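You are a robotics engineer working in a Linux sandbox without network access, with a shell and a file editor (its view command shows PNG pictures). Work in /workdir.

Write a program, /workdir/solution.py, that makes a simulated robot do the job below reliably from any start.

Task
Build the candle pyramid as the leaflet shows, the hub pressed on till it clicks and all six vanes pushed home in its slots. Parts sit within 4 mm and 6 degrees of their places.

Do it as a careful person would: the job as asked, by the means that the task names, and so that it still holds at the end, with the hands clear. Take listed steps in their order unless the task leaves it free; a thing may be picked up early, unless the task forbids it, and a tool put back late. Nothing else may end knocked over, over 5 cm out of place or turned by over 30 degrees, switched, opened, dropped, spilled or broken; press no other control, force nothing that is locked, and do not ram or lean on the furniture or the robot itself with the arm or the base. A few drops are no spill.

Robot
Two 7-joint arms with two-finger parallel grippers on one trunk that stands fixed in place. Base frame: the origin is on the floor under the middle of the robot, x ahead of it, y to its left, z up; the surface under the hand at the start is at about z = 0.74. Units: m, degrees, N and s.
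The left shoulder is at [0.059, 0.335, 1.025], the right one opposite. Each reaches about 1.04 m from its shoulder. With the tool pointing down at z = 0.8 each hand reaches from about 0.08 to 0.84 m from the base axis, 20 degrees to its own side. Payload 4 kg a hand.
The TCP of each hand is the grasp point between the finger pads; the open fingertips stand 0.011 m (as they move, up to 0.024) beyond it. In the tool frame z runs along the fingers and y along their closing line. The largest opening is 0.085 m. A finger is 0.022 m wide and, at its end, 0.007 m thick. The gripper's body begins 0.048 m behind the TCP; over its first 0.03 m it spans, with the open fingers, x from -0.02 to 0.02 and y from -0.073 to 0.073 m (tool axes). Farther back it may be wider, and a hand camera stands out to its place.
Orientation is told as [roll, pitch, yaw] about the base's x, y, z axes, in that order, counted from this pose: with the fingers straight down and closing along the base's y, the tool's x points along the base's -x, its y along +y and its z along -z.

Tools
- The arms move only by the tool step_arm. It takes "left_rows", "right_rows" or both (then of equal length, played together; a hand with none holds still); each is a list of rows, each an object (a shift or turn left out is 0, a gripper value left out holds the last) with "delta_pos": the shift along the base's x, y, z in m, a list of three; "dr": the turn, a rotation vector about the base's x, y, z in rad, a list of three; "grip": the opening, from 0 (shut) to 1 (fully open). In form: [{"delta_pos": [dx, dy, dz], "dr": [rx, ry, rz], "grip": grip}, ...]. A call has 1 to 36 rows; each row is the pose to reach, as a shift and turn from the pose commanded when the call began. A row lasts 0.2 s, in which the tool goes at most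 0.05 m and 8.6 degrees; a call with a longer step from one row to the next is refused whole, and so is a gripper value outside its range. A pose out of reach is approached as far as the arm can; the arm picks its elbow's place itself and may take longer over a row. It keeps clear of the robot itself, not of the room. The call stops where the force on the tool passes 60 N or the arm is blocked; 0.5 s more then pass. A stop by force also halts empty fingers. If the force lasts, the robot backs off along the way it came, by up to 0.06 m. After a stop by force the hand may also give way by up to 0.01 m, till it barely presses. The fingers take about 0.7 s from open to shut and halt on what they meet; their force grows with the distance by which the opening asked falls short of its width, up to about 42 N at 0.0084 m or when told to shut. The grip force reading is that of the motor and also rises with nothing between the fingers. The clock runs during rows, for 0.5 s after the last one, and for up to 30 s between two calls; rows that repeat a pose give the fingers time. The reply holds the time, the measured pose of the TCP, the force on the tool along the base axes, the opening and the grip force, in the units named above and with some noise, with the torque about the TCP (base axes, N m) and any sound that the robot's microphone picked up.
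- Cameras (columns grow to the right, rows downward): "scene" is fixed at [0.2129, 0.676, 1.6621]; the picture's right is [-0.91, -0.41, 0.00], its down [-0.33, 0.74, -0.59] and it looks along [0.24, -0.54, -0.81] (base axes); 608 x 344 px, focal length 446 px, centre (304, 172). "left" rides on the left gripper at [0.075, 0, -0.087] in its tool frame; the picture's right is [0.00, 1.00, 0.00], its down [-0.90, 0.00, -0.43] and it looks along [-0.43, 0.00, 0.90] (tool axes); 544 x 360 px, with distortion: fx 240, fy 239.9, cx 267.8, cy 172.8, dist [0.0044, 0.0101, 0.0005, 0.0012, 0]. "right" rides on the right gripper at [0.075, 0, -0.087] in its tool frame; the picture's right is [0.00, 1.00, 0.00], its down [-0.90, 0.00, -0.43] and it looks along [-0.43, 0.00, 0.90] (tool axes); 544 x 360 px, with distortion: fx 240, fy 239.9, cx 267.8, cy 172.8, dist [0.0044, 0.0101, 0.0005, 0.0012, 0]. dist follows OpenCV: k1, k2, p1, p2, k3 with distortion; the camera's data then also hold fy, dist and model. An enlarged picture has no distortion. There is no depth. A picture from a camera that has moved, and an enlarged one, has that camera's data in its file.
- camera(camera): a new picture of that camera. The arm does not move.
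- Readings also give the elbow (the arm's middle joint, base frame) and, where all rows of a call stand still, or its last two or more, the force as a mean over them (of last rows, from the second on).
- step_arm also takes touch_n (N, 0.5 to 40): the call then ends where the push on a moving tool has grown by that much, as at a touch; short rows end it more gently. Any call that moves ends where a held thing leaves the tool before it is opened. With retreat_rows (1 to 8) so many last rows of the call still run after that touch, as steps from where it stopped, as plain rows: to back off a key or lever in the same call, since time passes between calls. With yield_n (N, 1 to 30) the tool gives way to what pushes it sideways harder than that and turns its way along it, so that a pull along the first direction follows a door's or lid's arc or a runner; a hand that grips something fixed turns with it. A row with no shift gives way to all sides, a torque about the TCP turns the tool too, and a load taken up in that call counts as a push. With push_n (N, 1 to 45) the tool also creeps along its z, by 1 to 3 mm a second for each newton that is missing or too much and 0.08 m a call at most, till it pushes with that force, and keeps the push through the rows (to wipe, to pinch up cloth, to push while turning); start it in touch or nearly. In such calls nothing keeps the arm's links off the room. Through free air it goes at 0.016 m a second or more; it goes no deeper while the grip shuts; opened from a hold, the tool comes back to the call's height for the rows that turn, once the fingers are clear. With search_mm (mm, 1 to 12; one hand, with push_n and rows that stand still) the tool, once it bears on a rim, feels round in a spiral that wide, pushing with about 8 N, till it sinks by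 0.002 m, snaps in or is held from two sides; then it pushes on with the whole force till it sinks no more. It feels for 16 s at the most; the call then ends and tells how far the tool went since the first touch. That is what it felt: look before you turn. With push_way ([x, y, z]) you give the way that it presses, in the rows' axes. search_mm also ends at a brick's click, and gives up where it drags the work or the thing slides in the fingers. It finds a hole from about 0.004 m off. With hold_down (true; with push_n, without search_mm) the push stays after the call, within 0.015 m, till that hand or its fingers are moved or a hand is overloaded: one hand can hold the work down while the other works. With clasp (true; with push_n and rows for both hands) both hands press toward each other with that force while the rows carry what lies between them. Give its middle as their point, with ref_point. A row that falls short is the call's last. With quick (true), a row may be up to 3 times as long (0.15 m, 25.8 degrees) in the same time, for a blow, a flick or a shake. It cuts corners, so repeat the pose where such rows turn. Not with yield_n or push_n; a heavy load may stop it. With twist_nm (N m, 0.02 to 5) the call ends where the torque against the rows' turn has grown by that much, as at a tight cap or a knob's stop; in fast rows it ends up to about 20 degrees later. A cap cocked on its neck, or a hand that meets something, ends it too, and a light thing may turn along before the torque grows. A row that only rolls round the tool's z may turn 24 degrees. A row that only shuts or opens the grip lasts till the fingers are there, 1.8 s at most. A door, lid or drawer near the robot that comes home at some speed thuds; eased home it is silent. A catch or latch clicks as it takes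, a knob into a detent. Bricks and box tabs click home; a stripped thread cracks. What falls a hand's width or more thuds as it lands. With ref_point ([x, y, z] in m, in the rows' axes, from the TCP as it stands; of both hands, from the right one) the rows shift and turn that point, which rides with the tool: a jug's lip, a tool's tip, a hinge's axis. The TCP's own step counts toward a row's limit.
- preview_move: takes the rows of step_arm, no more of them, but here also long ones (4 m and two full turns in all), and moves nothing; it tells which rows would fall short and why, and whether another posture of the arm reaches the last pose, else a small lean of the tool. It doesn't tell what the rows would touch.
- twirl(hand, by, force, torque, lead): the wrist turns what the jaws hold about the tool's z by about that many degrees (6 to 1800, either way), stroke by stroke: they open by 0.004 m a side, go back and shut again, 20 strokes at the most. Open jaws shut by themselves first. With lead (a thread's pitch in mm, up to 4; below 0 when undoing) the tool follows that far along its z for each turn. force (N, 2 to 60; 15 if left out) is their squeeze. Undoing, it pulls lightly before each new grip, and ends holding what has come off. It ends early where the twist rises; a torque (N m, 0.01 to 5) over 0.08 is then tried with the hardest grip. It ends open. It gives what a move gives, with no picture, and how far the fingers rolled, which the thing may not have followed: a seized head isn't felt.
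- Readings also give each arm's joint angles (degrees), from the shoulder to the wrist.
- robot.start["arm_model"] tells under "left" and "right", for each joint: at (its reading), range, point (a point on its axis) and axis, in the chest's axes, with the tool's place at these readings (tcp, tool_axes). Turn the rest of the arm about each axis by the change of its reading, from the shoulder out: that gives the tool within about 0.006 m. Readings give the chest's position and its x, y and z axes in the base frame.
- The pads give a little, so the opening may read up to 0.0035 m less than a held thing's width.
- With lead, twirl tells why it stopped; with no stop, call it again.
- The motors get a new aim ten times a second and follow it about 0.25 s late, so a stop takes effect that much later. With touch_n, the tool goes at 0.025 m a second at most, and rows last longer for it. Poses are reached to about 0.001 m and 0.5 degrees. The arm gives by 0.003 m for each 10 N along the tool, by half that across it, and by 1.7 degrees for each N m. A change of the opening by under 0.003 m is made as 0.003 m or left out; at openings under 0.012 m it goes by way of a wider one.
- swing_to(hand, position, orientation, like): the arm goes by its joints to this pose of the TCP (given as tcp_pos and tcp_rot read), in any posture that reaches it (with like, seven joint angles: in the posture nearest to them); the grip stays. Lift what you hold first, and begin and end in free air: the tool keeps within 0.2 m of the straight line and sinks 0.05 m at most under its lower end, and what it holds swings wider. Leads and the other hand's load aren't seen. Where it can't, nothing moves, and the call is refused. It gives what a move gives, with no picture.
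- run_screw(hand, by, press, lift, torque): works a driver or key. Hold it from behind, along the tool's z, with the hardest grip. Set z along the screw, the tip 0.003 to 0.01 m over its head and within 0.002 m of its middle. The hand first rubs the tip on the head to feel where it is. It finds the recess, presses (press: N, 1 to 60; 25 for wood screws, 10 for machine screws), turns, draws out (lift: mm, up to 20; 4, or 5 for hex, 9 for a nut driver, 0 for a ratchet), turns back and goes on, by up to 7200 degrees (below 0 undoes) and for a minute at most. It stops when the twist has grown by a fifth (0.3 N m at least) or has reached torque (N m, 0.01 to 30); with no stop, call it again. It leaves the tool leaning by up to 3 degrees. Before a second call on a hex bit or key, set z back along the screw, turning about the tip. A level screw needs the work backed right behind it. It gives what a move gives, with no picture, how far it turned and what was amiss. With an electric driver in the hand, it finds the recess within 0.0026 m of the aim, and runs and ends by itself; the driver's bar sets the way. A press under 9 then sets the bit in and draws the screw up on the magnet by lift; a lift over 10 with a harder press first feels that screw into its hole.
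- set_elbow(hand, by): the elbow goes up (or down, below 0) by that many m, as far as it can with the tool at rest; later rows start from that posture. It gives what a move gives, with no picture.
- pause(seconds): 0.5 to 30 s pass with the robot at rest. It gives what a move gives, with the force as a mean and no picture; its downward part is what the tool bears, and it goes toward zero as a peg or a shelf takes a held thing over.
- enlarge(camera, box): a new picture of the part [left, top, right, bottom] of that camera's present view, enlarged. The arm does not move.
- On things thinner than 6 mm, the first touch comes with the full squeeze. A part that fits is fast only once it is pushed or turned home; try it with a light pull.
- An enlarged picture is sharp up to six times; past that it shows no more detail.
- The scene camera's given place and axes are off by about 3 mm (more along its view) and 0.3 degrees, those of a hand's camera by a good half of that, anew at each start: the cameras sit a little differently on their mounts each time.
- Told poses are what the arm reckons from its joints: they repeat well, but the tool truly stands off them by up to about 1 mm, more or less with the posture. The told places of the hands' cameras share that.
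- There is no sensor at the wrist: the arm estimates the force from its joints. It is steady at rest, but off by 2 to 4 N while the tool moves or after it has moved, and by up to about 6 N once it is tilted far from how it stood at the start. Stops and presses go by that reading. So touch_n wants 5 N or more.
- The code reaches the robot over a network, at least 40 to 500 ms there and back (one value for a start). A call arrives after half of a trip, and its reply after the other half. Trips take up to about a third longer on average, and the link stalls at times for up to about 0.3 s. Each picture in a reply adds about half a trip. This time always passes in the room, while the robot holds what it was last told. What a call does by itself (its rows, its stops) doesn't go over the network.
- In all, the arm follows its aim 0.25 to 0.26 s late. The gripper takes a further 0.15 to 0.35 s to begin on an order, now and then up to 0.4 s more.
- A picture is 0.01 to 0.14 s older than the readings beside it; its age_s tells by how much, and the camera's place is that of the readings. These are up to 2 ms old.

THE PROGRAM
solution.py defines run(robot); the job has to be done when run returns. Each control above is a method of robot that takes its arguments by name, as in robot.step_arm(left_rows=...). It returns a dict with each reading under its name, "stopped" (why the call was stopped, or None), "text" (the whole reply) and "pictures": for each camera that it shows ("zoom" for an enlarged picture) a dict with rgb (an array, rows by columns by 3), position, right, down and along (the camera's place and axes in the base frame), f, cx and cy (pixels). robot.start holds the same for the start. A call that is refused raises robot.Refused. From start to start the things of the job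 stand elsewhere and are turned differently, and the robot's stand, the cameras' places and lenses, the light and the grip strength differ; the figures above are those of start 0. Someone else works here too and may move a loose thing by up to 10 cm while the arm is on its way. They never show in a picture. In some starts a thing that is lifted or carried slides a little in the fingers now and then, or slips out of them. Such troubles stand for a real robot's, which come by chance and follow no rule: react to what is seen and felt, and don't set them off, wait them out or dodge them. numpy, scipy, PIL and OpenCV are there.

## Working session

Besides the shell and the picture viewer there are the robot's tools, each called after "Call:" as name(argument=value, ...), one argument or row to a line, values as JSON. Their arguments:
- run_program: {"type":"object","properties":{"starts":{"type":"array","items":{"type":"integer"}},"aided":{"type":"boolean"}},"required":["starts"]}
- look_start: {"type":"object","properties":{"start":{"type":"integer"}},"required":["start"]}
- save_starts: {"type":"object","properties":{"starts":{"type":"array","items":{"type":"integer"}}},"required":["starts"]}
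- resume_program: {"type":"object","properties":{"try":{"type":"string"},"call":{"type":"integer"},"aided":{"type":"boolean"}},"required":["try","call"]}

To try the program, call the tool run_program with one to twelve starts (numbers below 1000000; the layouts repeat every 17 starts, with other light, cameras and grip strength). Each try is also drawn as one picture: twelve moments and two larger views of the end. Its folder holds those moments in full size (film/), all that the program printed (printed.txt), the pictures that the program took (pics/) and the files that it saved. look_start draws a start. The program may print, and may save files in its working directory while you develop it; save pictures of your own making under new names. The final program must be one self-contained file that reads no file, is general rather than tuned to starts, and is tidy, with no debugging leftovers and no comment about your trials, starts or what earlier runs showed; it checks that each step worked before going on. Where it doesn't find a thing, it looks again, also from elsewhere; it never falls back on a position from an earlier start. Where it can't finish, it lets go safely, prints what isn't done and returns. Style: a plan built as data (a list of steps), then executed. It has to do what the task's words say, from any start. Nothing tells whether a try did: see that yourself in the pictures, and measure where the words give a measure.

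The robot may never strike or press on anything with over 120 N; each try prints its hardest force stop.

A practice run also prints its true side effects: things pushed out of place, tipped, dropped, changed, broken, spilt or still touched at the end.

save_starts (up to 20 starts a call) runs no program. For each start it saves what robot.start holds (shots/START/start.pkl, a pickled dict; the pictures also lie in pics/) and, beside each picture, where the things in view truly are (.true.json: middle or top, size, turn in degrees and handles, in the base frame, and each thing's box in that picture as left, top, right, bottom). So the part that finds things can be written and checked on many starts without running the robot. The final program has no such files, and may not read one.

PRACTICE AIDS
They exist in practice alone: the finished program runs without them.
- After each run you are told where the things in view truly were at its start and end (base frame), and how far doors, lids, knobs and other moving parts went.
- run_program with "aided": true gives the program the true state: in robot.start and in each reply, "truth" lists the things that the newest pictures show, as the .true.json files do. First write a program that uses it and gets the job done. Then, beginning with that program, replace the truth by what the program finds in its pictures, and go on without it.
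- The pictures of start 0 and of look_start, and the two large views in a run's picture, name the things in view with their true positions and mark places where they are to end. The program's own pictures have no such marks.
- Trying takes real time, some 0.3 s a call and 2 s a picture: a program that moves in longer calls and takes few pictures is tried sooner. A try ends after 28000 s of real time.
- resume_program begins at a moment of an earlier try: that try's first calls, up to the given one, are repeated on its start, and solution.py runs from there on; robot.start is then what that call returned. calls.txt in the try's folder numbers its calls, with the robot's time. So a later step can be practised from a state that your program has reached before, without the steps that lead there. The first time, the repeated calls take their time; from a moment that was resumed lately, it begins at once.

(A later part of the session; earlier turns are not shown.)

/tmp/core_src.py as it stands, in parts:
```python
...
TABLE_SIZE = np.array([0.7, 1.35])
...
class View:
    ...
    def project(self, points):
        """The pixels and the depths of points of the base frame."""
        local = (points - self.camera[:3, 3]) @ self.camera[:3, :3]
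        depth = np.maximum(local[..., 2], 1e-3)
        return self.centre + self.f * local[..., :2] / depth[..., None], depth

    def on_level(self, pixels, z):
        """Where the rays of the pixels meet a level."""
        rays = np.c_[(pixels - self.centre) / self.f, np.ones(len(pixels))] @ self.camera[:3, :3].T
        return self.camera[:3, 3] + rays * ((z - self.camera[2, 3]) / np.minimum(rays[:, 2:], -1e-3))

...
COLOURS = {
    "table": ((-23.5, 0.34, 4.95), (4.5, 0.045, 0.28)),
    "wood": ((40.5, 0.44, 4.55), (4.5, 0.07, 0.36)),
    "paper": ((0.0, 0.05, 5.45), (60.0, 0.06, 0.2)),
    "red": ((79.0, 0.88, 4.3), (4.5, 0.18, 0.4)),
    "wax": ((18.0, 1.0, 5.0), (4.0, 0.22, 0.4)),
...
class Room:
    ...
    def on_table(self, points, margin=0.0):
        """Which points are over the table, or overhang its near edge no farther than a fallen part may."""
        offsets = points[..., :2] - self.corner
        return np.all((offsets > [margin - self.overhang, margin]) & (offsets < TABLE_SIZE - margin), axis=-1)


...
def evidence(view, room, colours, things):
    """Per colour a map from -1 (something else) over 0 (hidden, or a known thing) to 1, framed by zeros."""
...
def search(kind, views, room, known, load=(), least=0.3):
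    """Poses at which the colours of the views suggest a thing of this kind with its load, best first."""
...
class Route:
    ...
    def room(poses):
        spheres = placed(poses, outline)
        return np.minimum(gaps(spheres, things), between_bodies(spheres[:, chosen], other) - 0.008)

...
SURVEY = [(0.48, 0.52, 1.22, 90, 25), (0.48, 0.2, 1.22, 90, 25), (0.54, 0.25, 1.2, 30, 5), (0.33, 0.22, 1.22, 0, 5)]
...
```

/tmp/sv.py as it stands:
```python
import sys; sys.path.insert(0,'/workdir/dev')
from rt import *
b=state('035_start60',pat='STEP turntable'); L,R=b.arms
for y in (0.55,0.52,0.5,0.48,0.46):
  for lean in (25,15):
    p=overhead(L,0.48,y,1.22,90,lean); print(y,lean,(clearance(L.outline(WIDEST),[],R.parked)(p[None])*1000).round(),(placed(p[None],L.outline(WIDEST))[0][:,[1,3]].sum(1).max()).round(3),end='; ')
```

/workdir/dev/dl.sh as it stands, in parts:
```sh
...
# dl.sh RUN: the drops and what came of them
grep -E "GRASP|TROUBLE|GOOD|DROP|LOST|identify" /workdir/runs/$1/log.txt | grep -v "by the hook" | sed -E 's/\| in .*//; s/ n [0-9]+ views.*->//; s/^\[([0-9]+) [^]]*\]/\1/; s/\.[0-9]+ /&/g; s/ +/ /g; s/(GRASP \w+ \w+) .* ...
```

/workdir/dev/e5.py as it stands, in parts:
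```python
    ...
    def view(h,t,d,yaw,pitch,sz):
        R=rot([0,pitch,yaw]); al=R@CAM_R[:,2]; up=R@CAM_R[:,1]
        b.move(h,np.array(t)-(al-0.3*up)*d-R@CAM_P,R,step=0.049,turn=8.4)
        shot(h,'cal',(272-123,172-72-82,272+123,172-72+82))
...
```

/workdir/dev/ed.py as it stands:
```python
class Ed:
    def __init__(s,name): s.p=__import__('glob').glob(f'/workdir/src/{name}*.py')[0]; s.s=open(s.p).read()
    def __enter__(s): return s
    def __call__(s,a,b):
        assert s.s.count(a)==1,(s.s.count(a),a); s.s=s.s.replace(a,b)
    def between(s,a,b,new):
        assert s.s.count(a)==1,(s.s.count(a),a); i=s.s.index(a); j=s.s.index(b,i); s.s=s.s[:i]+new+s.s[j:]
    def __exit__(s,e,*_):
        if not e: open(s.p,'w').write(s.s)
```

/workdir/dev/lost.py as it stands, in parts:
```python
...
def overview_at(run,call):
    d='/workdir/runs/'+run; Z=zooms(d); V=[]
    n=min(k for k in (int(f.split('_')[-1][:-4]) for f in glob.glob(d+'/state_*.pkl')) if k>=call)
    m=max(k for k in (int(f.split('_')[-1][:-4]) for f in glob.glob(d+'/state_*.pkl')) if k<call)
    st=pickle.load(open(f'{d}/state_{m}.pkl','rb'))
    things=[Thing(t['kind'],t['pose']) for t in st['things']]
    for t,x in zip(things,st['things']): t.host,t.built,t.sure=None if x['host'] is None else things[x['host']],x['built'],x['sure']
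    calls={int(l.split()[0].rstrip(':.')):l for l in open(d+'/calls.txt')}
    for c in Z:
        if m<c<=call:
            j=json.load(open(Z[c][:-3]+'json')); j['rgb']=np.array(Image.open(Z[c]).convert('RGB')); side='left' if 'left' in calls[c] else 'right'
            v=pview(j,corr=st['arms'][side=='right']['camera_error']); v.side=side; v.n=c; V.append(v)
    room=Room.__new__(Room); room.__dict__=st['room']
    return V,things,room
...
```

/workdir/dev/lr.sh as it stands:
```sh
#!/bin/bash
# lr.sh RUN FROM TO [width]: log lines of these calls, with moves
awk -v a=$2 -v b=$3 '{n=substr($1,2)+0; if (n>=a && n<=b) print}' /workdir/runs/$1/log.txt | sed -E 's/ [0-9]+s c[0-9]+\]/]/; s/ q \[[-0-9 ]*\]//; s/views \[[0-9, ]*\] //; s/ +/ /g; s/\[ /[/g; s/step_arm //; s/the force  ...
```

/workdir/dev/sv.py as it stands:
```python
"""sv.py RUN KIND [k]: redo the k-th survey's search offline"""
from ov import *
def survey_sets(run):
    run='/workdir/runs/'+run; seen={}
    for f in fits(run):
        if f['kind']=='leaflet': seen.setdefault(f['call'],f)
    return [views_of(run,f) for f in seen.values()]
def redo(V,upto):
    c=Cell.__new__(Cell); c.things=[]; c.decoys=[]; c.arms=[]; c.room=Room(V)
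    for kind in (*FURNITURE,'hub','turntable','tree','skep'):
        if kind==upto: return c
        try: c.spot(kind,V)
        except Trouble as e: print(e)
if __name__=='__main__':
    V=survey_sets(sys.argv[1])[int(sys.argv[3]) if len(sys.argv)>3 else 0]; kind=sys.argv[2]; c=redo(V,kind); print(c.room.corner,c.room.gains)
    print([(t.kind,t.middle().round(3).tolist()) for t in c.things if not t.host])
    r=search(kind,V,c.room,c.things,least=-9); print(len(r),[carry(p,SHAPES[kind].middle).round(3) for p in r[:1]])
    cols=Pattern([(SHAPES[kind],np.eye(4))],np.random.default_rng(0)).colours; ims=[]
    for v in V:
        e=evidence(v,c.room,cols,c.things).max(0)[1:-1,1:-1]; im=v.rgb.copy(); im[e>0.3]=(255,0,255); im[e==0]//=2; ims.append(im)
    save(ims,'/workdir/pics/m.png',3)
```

View /workdir/pics/m.png

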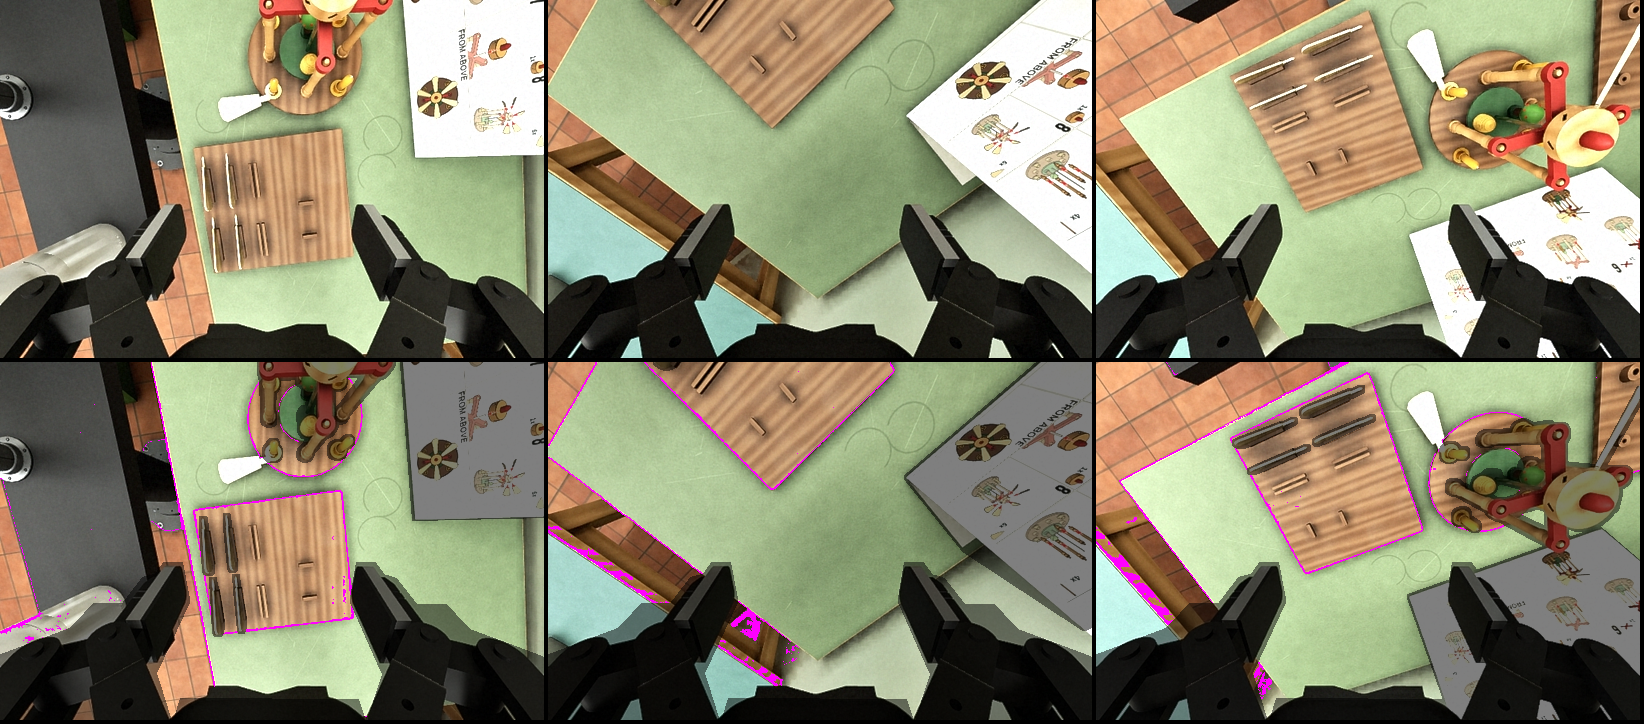

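```bash
cd /workdir/dev && grep -n "overhang\|on_table" ../src/*.py && sed -n '/^def evidence/,/^class Pattern/p' ../src/s4_search.py && cat ../src/s3_fit.py | sed -n 1,224p | grep -n "^def \|^class " 
```

```text
../src/s4_search.py:33:        self.corner, self.overhang = spots[near, side, :2] - 0.005, 0.0
../src/s4_search.py:35:    def on_table(self, points, margin=0.0):
../src/s4_search.py:36:        """Which points are over the table, or overhang its near edge no farther than a fallen part may."""
../src/s4_search.py:38:        return np.all((offsets > [margin - self.overhang, margin]) & (offsets < TABLE_SIZE - margin), axis=-1)
../src/s4_search.py:138:        table[(slice(None), *pixels[~room.on_table(view.on_level(pixels[:, ::-1] - 1, TABLE))].T)] = 0
../src/s4_search.py:159:                guesses.append(poses[room.on_table(poses[:, :3, 3])])
../src/s4_search.py:174:        scores = (pattern.scores(children, views, maps) * room.on_table(middles)).reshape(-1, 10)
../src/s6_cell.py:321:        self.room.overhang, self.surveyed = 0.06, True
../src/s7_plan.py:294:                 + 20 * ~self.room.on_table(ends, 0.09) - 40 * self.room_at(ends, vane).clip(None, 0.1) + self.rng.random(len(ends)))
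def evidence(view, room, colours, things):
    """Per colour a map from -1 (something else) over 0 (hidden, or a known thing) to 1, framed by zeros."""
    rgb = cv2.GaussianBlur(view.rgb, (0, 0), 0.7)
    logs, clipped = np.log(rgb * room.gains[view.side].astype(np.float32) + 10).transpose(2, 0, 1), rgb.transpose(2, 0, 1) >= 248

    def likelihood(colour):
        """A channel at its limit may truly be brighter, and is taken to be as bright as suits the colour."""
        hue, chroma, _ = COLOURS[colour][0]
        tint = np.float32([[[np.sin(np.radians(hue))]], [[0]], [[-np.cos(np.radians(hue))]]]) * chroma
        red, green, blue = np.where(clipped, (logs - tint).max(axis=0) + tint, logs)
        features = np.degrees(np.arctan2(red - green, green - blue)), np.hypot(red - green, green - blue), green
        return sum(-0.5 * ((feature - mean) / spread) ** 2 - float(np.log(spread))
                   for feature, mean, spread in zip(features, *COLOURS[colour]))

    ground = {name: likelihood(name) for name in ("table", "wood")}
    seen, maps = ~covered(view, things), []
    for colour in colours:
        rival = np.max([value for name, value in ground.items() if name != colour], axis=0).clip(-4.0)
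        maps.append(np.pad(np.clip((likelihood(colour) - rival) / 2, -1, 1) * seen, 1))
    return np.maximum(maps, np.max(maps, axis=0).clip(None, 0)).astype(np.float32)


class Pattern:
9:class Thing:
23:def camera_pose(picture):
28:def hidden(points, eye, things):
40:class View:
66:def sample(image, pixels):
72:class Scan:
114:class Match:
121:def freedom(shifts, turns, frame=np.eye(4)):
132:def twisted(pose, twist, centre):
137:def best_guess(scans, slopes, rng):
156:def edge_equations(scans, slopes, error, width):
167:def fit(shape, pose, views, loose, others=(), reach=0.005):
195:def mounting_errors(base, views):
```

```bash
cd /workdir/dev && cat > e6.py <<'E'
from ed import Ed
with Ed('s4') as r:
    r('''        """Which points are over the table, or overhang its near edge no farther than a fallen part may."""
        offsets = points[..., :2] - self.corner
        return np.all((offsets > [margin - self.overhang, margin]) & (offsets < TABLE_SIZE - margin), axis=-1)
''','''        offsets = points[..., :2] - self.corner
        return np.all((offsets > margin) & (offsets < TABLE_SIZE - margin), axis=-1)

    def in_bounds(self, points):
        """Which points are inside the table's pale rim, or beyond its near edge no farther than a part may overhang."""
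        beyond = points[..., 0] < self.corner[0] - RIM
        return self.on_table(points + beyond[..., None] * [self.overhang, 0, 0], RIM)
''')
    r('''class Room:''','''RIM = 0.008


class Room:''')
    r('''}


RIM''','''}
RIM''')
    r('pixels[~room.on_table(view.on_level(','pixels[~room.in_bounds(view.on_level(')
    r('poses[room.on_table(poses[:, :3, 3])]','poses[room.on_table(poses[:, :3, 3], -room.overhang)]')
    r('''        return sum(-0.5 * ((feature - mean) / spread) ** 2 - float(np.log(spread))
                   for feature, mean, spread in zip(features, *COLOURS[colour]))
''','''        return sum(-0.5 * ((feature - mean) / spread) ** 2 - float(np.log(spread)) * telling
                   for feature, mean, spread in zip(features, *COLOURS[colour]))
''')
    r('''    rgb = cv2.GaussianBlur(view.rgb, (0, 0), 0.7)
    logs, clipped = np.log(rgb * room.gains[view.side].astype(np.float32) + 10).transpose(2, 0, 1), rgb.transpose(2, 0, 1) >= 248
''','''    rgb = np.ascontiguousarray(cv2.GaussianBlur(view.rgb, (0, 0), 0.7).transpose(2, 0, 1))
    logs, clipped = np.log(rgb * np.float32(room.gains[view.side])[:, None, None] + 10), rgb >= 248
    telling = 1 - clipped.mean(axis=0, dtype=np.float32)
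''')
with Ed('s7') as r:
    r('on_table(ends, 0.09)','on_table(ends, 0.06)')
E
python3 e6.py; for c in 728 755 780; do python3 lost.py 035_start62 $c vane; done;  for c in 643 677 704 620; do python3 lost.py 035_start66 $c vane; done
```

```text
score vane 1.10
6 2 [array([ 0.41 , -0.092,  0.766])]
score vane 0.42
8 1 [array([ 0.416, -0.084,  0.757])]
score vane 0.66
8 1 [array([ 0.401, -0.099,  0.779])]
score vane 4.96
7 16 [array([ 0.478, -0.2  ,  0.765])]
score vane 6.77
7 16 [array([ 0.48 , -0.198,  0.766])]
score vane 6.32
8 9 [array([ 0.48 , -0.199,  0.761])]
score vane 5.35
7 16 [array([ 0.48 , -0.199,  0.762])]
```

View /workdir/pics/m.png

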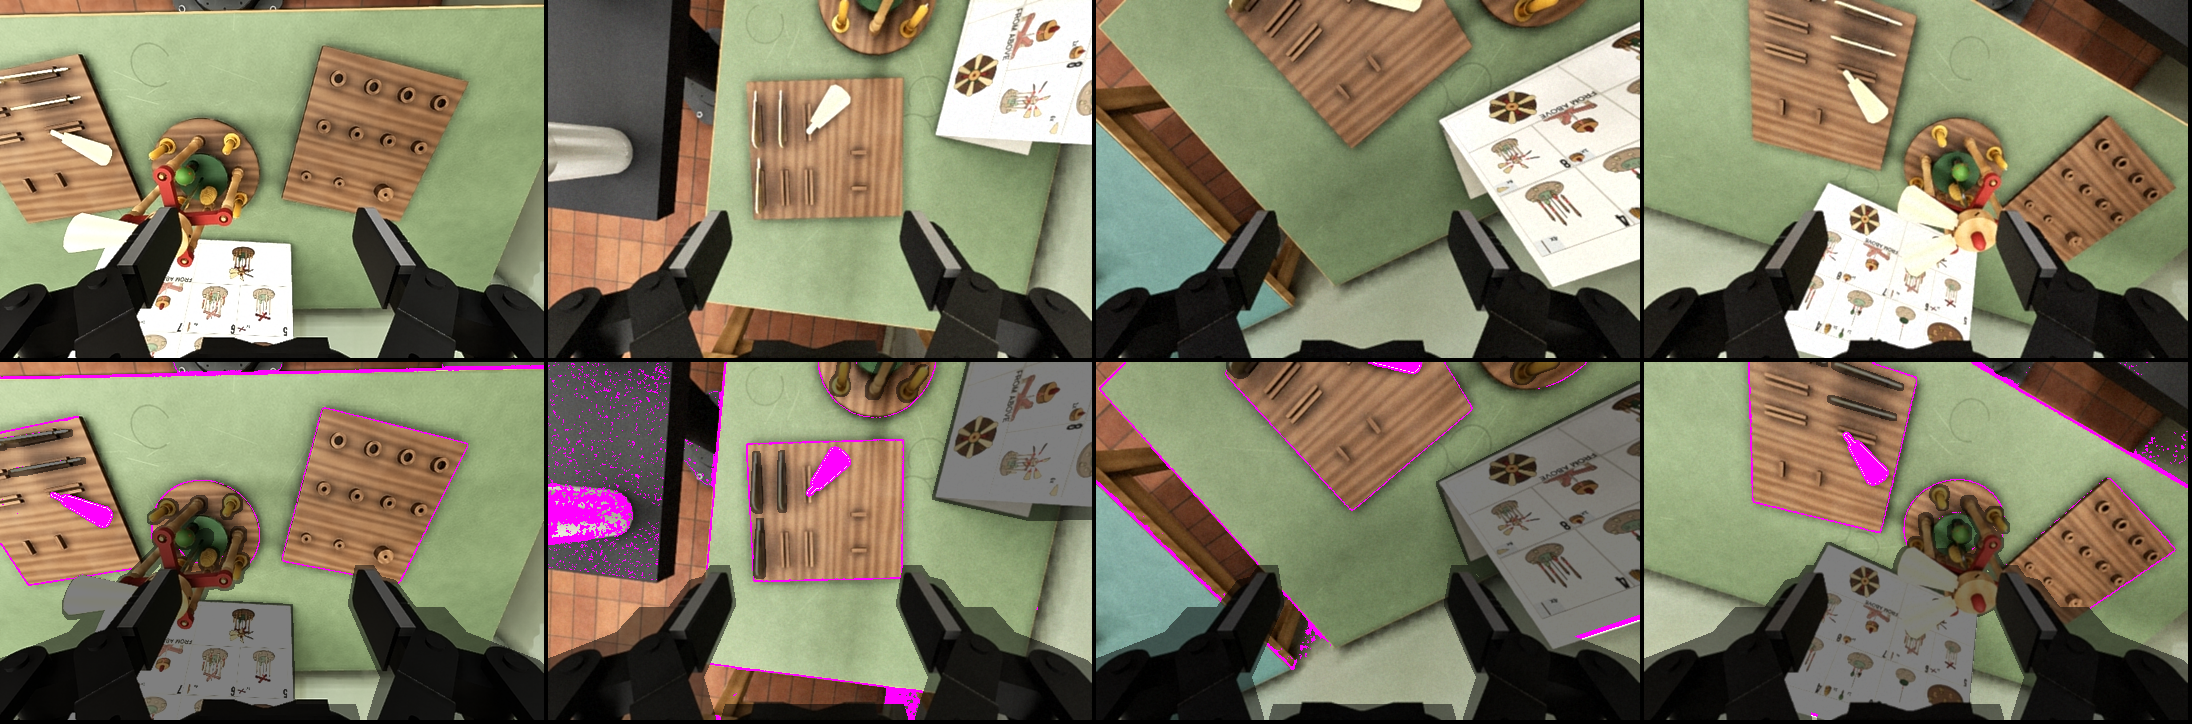

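```bash
cd /workdir/dev && python3 - <<'E'
from lost import *
V,things,room=overview_at('035_start62',728)
for v in V:
    p=v.project(np.array([[0.40,-0.10,0.75]]))[0][0].astype(int)
    if (p>0).all() and (p<v.size).all():
        e=evidence(v,room,['veneer'],things)[0][1:-1,1:-1]; print(v.side,v.rgb[p[1],p[0]],e[p[1],p[0]],room.gains[v.side])
E
cd ..; dev/lr.sh 035_start66 648 657 200
```

```text
right [151 160 146] -1.0 [0.6906 0.7039 0.6774]
right [167 174 157] -1.0 [0.6906 0.7039 0.6774]
right [255 255 255] 0.8696877 [0.6906 0.7039 0.6774]
right [255 255 255] 0.8696877 [0.6906 0.7039 0.6774]
[648] score vane 2.60
[648] search vane 16 [446.56 -241.89 784.78] tilt 36.1@-10 yaw 51.5
[648] identify vane q 0.86 n 242 moved [2.15 3.76 -2.58] [-6.6 -31.25 12.31] -> [451.49 -243.39 770.32] tilt 6.3@46 yaw 57.4
[648] GRASP right vane [451.49 -243.39 770.32] tilt 6.3@46 yaw 57.4 lean 6 vs axis 1 cost 0.0 room 18
[649] . right 1 0.3294117647058823 [0.4701 -0.1837 0.9182] [-0.2 -24.9 60.2] F [-2.0 -1.3 1.2] w 0.0283 
[650] . right 6 [0.4626 -0.2272 0.8629] [-0.1 6.3 57.3] F [-1.5 -0.1 0.6] w 0.0283 
[651] fit vane q 0.84 n 231 moved [-0.35 -0.34 0.35] [-0.02 0.33 -0.08] -> [451.11 -243.69 770.85] tilt 6.5@44 yaw 57.3
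[652] . right 3 [0.4609 -0.229 0.8351] [0.6 6.2 57.4] F [-0.1 -0.1 1.3] w 0.0283 
[653] . right 4 {'touch_n': 10} [0.458 -0.2327 0.7943] [0.2 6.6 57.4] F [-1.8 -0.1 1.2] w 0.0283 
[654] . right 2 [0.4576 -0.2334 0.7899] [0.2 5.9 57.4] F [-1.9 0.0 -0.6] w 0.0283 
[655] . right 1 0.0 [0.4581 -0.233 0.7911] [0.2 5.8 57.4] F [-0.9 -0.2 2.7] w 0.0 
[655] TROUBLE the vane is not in the fingers | in check_hold < grasp < _logged_grasp < fetch < carry_out < wor
[655] RECOVER False
[656] . right 1 0.0 [0.4581 -0.233 0.7911] [0.2 5.8 57.4] F [-0.5 0.1 2.7] w 0.0 
[657] . right 1 0.11764705882352941 [0.4581 -0.2332 0.7907] [0.1 5.8 57.4] F [-1.3 -1.0 2.5] w 0.0101 
```

```bash
cd /workdir/dev && sed -i "s/side='left' if 'left' in calls\[c\] else 'right'/side='left' if j['position'][1]>0 else 'right'/" lost.py && for c in 728 755 780; do python3 lost.py 035_start62 $c vane; done; cd ..; grep -E "DROP|score|search |identify|TROUBLE|GRASP|fit candle" runs/035_start61/log.txt | awk '/DROP.*candle/{f=1} f' | sed -E 's/ ([0-9]+s) c[0-9]+\]/ \1]/; s/\| in .*//; s/ n [0-9]+ views.*->//; s/([0-9]{2,})\.[0-9]+/\1/g; s/ +/ /g' | cut -c1-80 | head -24 | paste -sd'|'; echo; dev/lr.sh 035_start60 50 78 210 | grep -v "^\[[0-9]*\] \. " 
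```

```text
score vane 0.90
6 1 [array([ 0.427, -0.086,  0.762])]
score vane 0.80
8 1 [array([ 0.43 , -0.083,  0.758])]
score vane 1.91
8 3 [array([ 0.415, -0.089,  0.762])]
[302 618s] DROP right candle [395 81 983] tilt 1.1@138 yaw -87|[303 619s] TROUBLE dropped by the hook |[325 661s] score candle 0.26|[325 661s] search candle 3 [336 352 752] tilt 11@157 yaw -110|[329 669s] score candle 0.56|[329 669s] search candle 15 [327 356 754] tilt 1.0@90 yaw -43|[329 669s] identify candle q 0.91 [327 356 755] tilt 0.1@28 yaw -43|[330 680s] GRASP right candle [327 356 755] tilt 0.1@28 yaw -43 lean 24 vs axis |[334 688s] fit candle q 0.93 [328 354 755 ] tilt 0.3@-96 yaw -43|[352 720s] fit candle q 0.89 [ 490 -101 758] tilt 0.1@-160 yaw -30|[354 729s] GRASP left candle [331 354 754] tilt 0.0@-64 yaw -109 lean 12 vs axis|[357 733s] fit candle q 0.09 [332 357 754] tilt 1.2@-68 yaw -109|[357 733s] TROUBLE the candle is not where it was |[378 774s] score post tray 2.45|[378 774s] search post tray 11 [398 294 755. ] tilt 0.0@0 yaw -110|[383 784s] score candle 0.03|[383 784s] search candle 0|[383 784s] identify candle q 0.15 [327 358 754] tilt 6.7@-96 yaw -110|[383 784s] TROUBLE the candle is not where it seemed to be |[404 827s] score candle 0.00|[404 827s] search candle 0|[404 827s] TROUBLE no candle is to be seen |[424 862s] score candle -0.31|[424 862s] search candle 0

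[55] TROUBLE the turntable is not seen in the fingers | in find_in_hand < sight < <lambda> < bring < build_in < carry_o
[55] find_in_hand[38] turntable q 0.27 n 669 moved [11.89 -0.41 -14.91] [-0.11 -12.59 0.45] -> [526.71 54.95 784.64] tilt 12.2@-180 yaw -178.1
[55] RECOVER False
[58] ===== STEP turntable
[64] TROUBLE the turntable is not seen in the fingers | in find_in_hand < sight < <lambda> < bring < build_in < carry_o
[64] find_in_hand[38] turntable q 0.29 n 643 moved [12.2 -0.27 -17.51] [-0.02 -12.33 0.08] -> [528.96 55.23 782.73] tilt 12.4@-180 yaw -178.5
[64] RECOVER False
[67] ===== STEP turntable
[73] find_in_hand[38] turntable q 0.35 n 667 moved [11.33 -0.12 -17.03] [0.22 -11.6 0.36] -> [525.77 56.35 783.47] tilt 11.5@-178 yaw -178.1
[73] fit base q 0.15 n 1413 moved [-0.86 -1.06 -0. ] [-0. -0. -0.03] -> [492.38 54.43 741.22] tilt 0.1@-22 yaw 1.3
[73] fit base q 0.13 n 1421 moved [-0.98 -1.86 -0.01] [0. -0. 0.31] -> [499.26 53.63 741.21] tilt 0.1@-24 yaw 1.6
[73] fit base q 0.09 n 1424 moved [0.06 0.19 0.01] [-0. 0. -0.37] -> [497.67 61.15 741.23] tilt 0.1@-22 yaw 0.9
[73] fit base q 0.10 n 1414 moved [0.03 -1.48 -0.01] [0. -0. -0.17] -> [491.72 60.84 741.21] tilt 0.1@-24 yaw 1.1
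[73] fit base q 0.13 n 1407 moved [0.3 -1.57 -0.03] [0. 0. 0.57] -> [487.24 56.95 741.2 ] tilt 0.1@-23 yaw 1.9
[73] fit base q 0.20 n 1352 moved [1.24 -1.97 -0.06] [0. -0. 0.74] -> [488.19 50.48 741.16] tilt 0.1@-25 yaw 2.0
[73] fit base q 0.34 n 1343 moved [2.31 -3.31 0.08] [-0. -0.01 -0.09] -> [494. 45.35 741.3 ] tilt 0.1@-22 yaw 1.2
[73] fit base q 0.23 n 1373 moved [-0.16 -1.12 -0.05] [-0. -0. -1.09] -> [497.45 48.89 741.18] tilt 0.1@-21 yaw 0.2
[76] find_in_hand[38] turntable q 0.61 n 376 moved [0.74 -2.16 -8.44] [0.66 0.08 0.99] -> [494.73 44.92 788.57] tilt 0.7@-87 yaw -87.8
[76] fit base q 0.30 n 839 moved [0.54 0.96 -0.02] [-0. -0. -0.3] -> [494.54 46.32 741.28] tilt 0.1@-21 yaw 0.9
[76] fit base q 0.16 n 830 moved [-0.84 0.41 0.01] [-0. 0. 0.3] -> [500.15 45.76 741.31] tilt 0.1@-20 yaw 1.5
[76] fit base q 0.20 n 833 moved [-2.4 -1.88 -0.01] [0. 0. -0.48] -> [495.96 48.95 741.28] tilt 0.1@-22 yaw 0.7
[76] fit base q 0.17 n 832 moved [1.42 -3.06 0.07] [0. -0. -0.1] -> [493.86 49.12 741.37] tilt 0.1@-25 yaw 1.1
[76] fit base q 0.18 n 812 moved [1.57 2.41 -0.1 ] [0. -0. 0.43] -> [489.27 50.8 741.2 ] tilt 0.1@-24 yaw 1.6
[76] fit base q 0.19 n 835 moved [2.32 -1.15 0.03] [-0. -0. -0.08] -> [490.01 41.16 741.33] tilt 0.1@-19 yaw 1.1
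[76] fit base q 0.16 n 844 moved [0.11 1.37 -0.06] [0. 0. -0.82] -> [492.55 39.9 741.24] tilt 0.1@-23 yaw 0.4
[76] fit base q 0.20 n 837 moved [0.12 1.99 0.05] [-0. 0. -0.79] -> [498.49 41.86 741.34] tilt 0.1@-20 yaw 0.4
[76] TROUBLE the base is not where it was | in sight < <lambda> < bring < build_in < carry_out < work < run
[76] RECOVER False
```

```bash
cd /workdir && dev/lr.sh 035_start60 44 58 170; dev/lr.sh 035_start60 59 72 170 | grep "\] \. "
```

```text
[44] . left 1 0.2823529411764706 [0.6227 0.469 1.0251] [0.0 -24.9 -30.1] F [-0.5 0.1 -0.8] w 0.024 
[45] . left 19 [0.6672 0.4459 0.9839] [-0.2 -0.3 -128.3] F [-1.7 1.1 -0.6] w 0.024 
[46] fit turntable q 0.78 n 439 moved [1.07 0.23 -0.01] [-0.61 0.49 -0.05] -> [666.93 444.62 739.59] tilt 0.9@47 yaw -128.2
[47] . left 3 [0.6689 0.4473 0.9566] [-0.2 -0.8 -128.2] F [-2.1 1.4 0.7] w 0.024 
[48] . left 4 {'touch_n': 10} [0.669 0.4465 0.9147] [0.3 -0.9 -128.2] F [-0.9 1.2 1.4] w 0.024 
[49] . left 1 0.0 [0.6689 0.4467 0.915] [0.2 -0.8 -128.2] F [-1.2 1.4 1.7] w 0.006 
[50] . left 6 [0.669 0.4465 0.9499] [0.3 -0.9 -128.2] F [-0.1 0.7 -2.2] w 0.006 
[51] . left 12 [0.493 0.0549 0.9719] [0.0 -0.4 -178.7] F [0.1 0.9 -0.1] w 0.006 
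[53] . right 12 [0.4925 -0.0978 1.0067] [0.4 45.0 -89.5] F [0.3 -1.6 0.2] w 0.0852 
[55] . right 12 [0.4544 -0.4725 1.1764] [0.0 0.3 -120.3] F [-2.2 -0.4 -2.1] w 0.0852 
[55] TROUBLE the turntable is not seen in the fingers | in find_in_hand < sight < <lambda> < bring < build_in < carry_o
[55] find_in_hand[38] turntable q 0.27 n 669 moved [11.89 -0.41 -14.91] [-0.11 -12.59 0.45] -> [526.71 54.95 784.64] tilt 12.2@-180 yaw -178.1
[55] RECOVER False
[56] . left 1 0.0 [0.4933 0.0553 0.9721] [-0.1 -0.4 -178.6] F [0.7 0.7 -0.4] w 0.006 
[57] . left 21 [0.4532 0.4719 1.1761] [-0.1 0.4 120.2] F [0.0 -0.6 -1.8] w 0.006 
[58] . left 1 [0.4544 0.4725 1.1762] [0.0 -0.1 119.6] F [0.1 -1.0 -1.3] w 0.006 
[58] ===== STEP turntable
[59] . left 21 [0.4927 0.0552 0.9713] [-0.1 0.0 -178.6] F [-1.4 -0.2 -1.0] w 0.006 
[60] . left 1 [0.4944 0.0552 0.9728] [-0.1 0.1 -178.6] F [-2.4 0.5 -0.9] w 0.006 
[62] . right 11 [0.3972 -0.1127 1.0634] [0.3 44.5 -119.8] F [-0.4 -2.1 1.0] w 0.0852 
[64] . right 11 [0.454 -0.4727 1.1769] [-0.1 0.3 -120.0] F [-0.4 -0.3 -1.1] w 0.0852 
[65] . left 1 0.0 [0.4941 0.0552 0.9727] [-0.1 0.0 -178.6] F [-0.6 0.5 -1.4] w 0.006 
[66] . left 21 [0.4538 0.4721 1.1771] [0.3 -0.3 120.3] F [0.1 -0.5 -0.6] w 0.006 
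[67] . left 1 [0.4536 0.4725 1.1755] [0.1 0.2 119.8] F [-0.5 -0.4 -0.5] w 0.006 
[68] . left 21 [0.4928 0.055 0.9713] [-0.2 -0.1 -179.0] F [0.6 1.2 -0.3] w 0.006 
[69] . left 1 [0.4937 0.0557 0.9732] [-0.2 -0.1 -178.4] F [-0.7 0.9 -1.2] w 0.006 
[71] . right 12 [0.4939 -0.0974 1.0077] [-0.1 45.0 -90.1] F [1.1 -1.0 0.3] w 0.0852 
```

```bash
cd /workdir
grep -h "find_in_hand" runs/03[0145]_start*/log.txt | python3 -c "
import sys,re,numpy as np
for l in sys.stdin:
    m=re.search(r'find_in_hand\[\d+\] (\w+) q ([\d.]+).*moved \[([^\]]*)\] \[([^\]]*)\]',l)
    d=np.array(m[3].split(),float); r=np.array(m[4].split(),float)
    if np.linalg.norm(d)>5 and float(m[2])>0.3: print(m[1],m[2],d.round(0).astype(int).tolist(),int(np.linalg.norm(r)),end=' | ')
"; grep -h "find_in_hand" runs/03[0145]_start*/log.txt | wc -l
```

```text
post 0.39 [9, -4, -1] 8 | 864Traceback (most recent call last):
  File "<string>", line 5, in <module>
    d=np.array(m[3].split(),float); r=np.array(m[4].split(),float)
               ~^^^
TypeError: 'NoneType' object is not subscriptable
```

```bash
cd /workdir && grep -H "find_in_hand\[" runs/03[0145]_start*/log.txt | python3 -c "
import sys,re,numpy as np
n=0
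for l in sys.stdin:
    m=re.search(r'start(\d+).*\[(\d+) .*find_in_hand\[\d+\] (\w+) q ([\d.]+).*moved \[([^\]]*)\] \[([^\]]*)\]',l); n+=1
    d=np.array(m[5].split(),float); r=np.array(m[6].split(),float)
    if np.linalg.norm(d)>6 or float(m[4])<0.3: print(m[1],m[2],m[3],m[4],d.round(0).astype(int).tolist(),int(np.linalg.norm(r)),end=' | ')
print(n)
" | sed 's/, /,/g'; sed -n 114,194p src/s3_fit.py
```

```text
41 173 post 0.39 [9,-4,-1] 8 | 42 158 post 0.33 [6,-1,1] 7 | 42 165 post 0.30 [-30,0,9] 37 | 42 239 post 0.47 [-5,-1,-17] 5 | 42 307 post 0.30 [-4,-3,-8] 13 | 43 137 post 0.37 [4,-6,-1] 7 | 47 771 vane 0.35 [4,12,-11] 28 | 47 792 vane 0.33 [-3,21,-14] 44 | 48 116 skep 0.21 [0,0,3] 18 | 42 641 vane 0.30 [-16,5,-10] 46 | 42 666 vane 0.28 [-11,5,-7] 34 | 42 691 vane 0.28 [-14,6,-10] 44 | 42 716 vane 0.29 [-12,7,-10] 42 | 50 85 tree 0.51 [-3,-10,5] 44 | 51 345 post 0.64 [-8,4,0] 11 | 56 588 vane 0.45 [-4,1,-10] 3 | 57 205 post 0.44 [-4,-1,-20] 0 | 59 143 skep 0.34 [3,2,-6] 36 | 60 55 turntable 0.27 [12,0,-15] 12 | 60 64 turntable 0.29 [12,0,-18] 12 | 60 73 turntable 0.35 [11,0,-17] 11 | 60 76 turntable 0.61 [1,-2,-8] 1 | 852
class Match:
    """The result of a fit: the pose, the share of its edges that were seen, and how sure it is."""

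    def __init__(self, pose, quality, count, covariance):
        self.pose, self.quality, self.count, self.covariance = pose, quality, count, covariance


def freedom(shifts, turns, frame=np.eye(4)):
    """How a pose may err: by shifts (mm) along and turns (degrees) about the axes of a frame.

    The columns are the twists about the base's origin for one standard deviation of each.
    """
    axes, origin = frame[:3, :3], frame[:3, 3]
    sliding = np.r_[axes * np.array(shifts) * MM, np.zeros((3, 3))]
    turning = np.r_[np.cross(origin, axes.T).T, axes] * np.radians(turns)
    return np.c_[sliding, turning]


def twisted(pose, twist, centre):
    """The pose after a twist about the base's origin, carried out about a point near the thing."""
    return shift(*(centre + twist[:3] + np.cross(twist[3:], centre))) @ spin(twist[3:]) @ shift(*-centre) @ pose


def best_guess(scans, slopes, rng):
    """The errors, in standard deviations, that put the most edges of a model on edges of the pictures."""
    offsets, worth = (np.concatenate(part) for part in zip(*(scan.peaks() for scan in scans)))
    step = np.concatenate([scan.step for scan in scans])
    chosen = rng.permutation(len(step))[:260]
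    offsets, worth, step, slopes = offsets[chosen], worth[chosen], step[chosen], slopes[chosen]
    grid = np.arange(-4 * Scan.STEPS, 4 * Scan.STEPS + 1) / 2
    apart = (grid[None, :, None] - (offsets / step[:, None])[:, None]).astype(np.float32) ** 2
    rows, tries = np.arange(len(step)), rng.normal(size=(900, slopes.shape[1])) * 1.3
    for width in (2.5, 1.8, 1.3, 1.0, 0.7):
        table = np.max(worth[:, None].astype(np.float32) * np.exp(-apart / (2 * width ** 2)), axis=2)
        index = np.clip(np.rint(2 * (tries @ slopes.T) / step + 4 * Scan.STEPS), 0, len(grid) - 1).astype(int)
        score = table[rows, index].mean(axis=1) - 0.002 * np.sum(tries ** 2, axis=1)
        elite = tries[np.argsort(-score)[:40]]
        spread = elite[rng.integers(40, size=600)] - elite[rng.integers(40, size=600)]
        tries = np.r_[elite, elite[rng.integers(12, size=600)] + 0.5 * spread]
    return elite[0]


def edge_equations(scans, slopes, error, width):
    """The distance from each model edge to its likeliest picture edge, with a weight."""
    offsets, worth = (np.concatenate(part) for part in zip(*(scan.peaks() for scan in scans)))
    step = np.concatenate([scan.step for scan in scans])
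    width = np.maximum(width, 1.5 * step)
    misses = offsets - (slopes @ error)[:, None]
    likely = worth / (1 + (misses / width[:, None]) ** 2) ** 2
    rows, best = np.arange(len(step)), likely.argmax(axis=1)
    return misses[rows, best], likely[rows, best], width


def fit(shape, pose, views, loose, others=(), reach=0.005):
    """Fits the edges of a shape to the views, starting at a pose that may err as `loose` says.

    Among several views each may be off a little by itself, as the arm's posture makes it.
    """
    count, start, centre = loose.shape[1], pose, carry(pose, shape.middle)
    own = np.split(np.eye(3 * len(views)) * POSTURE_ERROR * (len(views) > 1), len(views))
    total, rng = np.zeros(count + 3 * len(views)), np.random.default_rng(0)
    for stage, span in enumerate([reach] * (reach > 0.0035) + [min(reach, 0.003), 0.0012]):
        scans = [Scan(view, shape, moved(pose, off @ total[count:]), others, span) for view, off in zip(views, own)]
        slopes = np.concatenate([np.c_[np.c_[scan.normals, np.cross(scan.points, scan.normals)] @ loose, scan.normals @ off]
                                 for scan, off in zip(scans, own)])
        if len(slopes) < 15:
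            return Match(start, 0.0, len(slopes), loose @ loose.T)
        error = np.zeros_like(total)
        if stage == 0:
            error[:count] = best_guess(scans, slopes[:, :count], rng)
        for width in span * np.array([0.25, 0.25, 0.18, 0.18, 0.14, 0.14]):
            misses, weights, widths = edge_equations(scans, slopes, error, width)
            trust = weights / widths ** 2 * min(1.0, 60 / len(slopes))
            information = slopes.T @ (slopes * trust[:, None]) + np.eye(len(total))
            error += np.linalg.solve(information, slopes.T @ (trust * misses) - (total + error))
        total += error
        pose = twisted(start, loose @ total[:count], centre)
    covariance = loose @ np.linalg.inv(information)[:count, :count] @ loose.T
    return Match(pose, float(np.mean(np.minimum(weights / 0.5, 1))), len(slopes), covariance)
```

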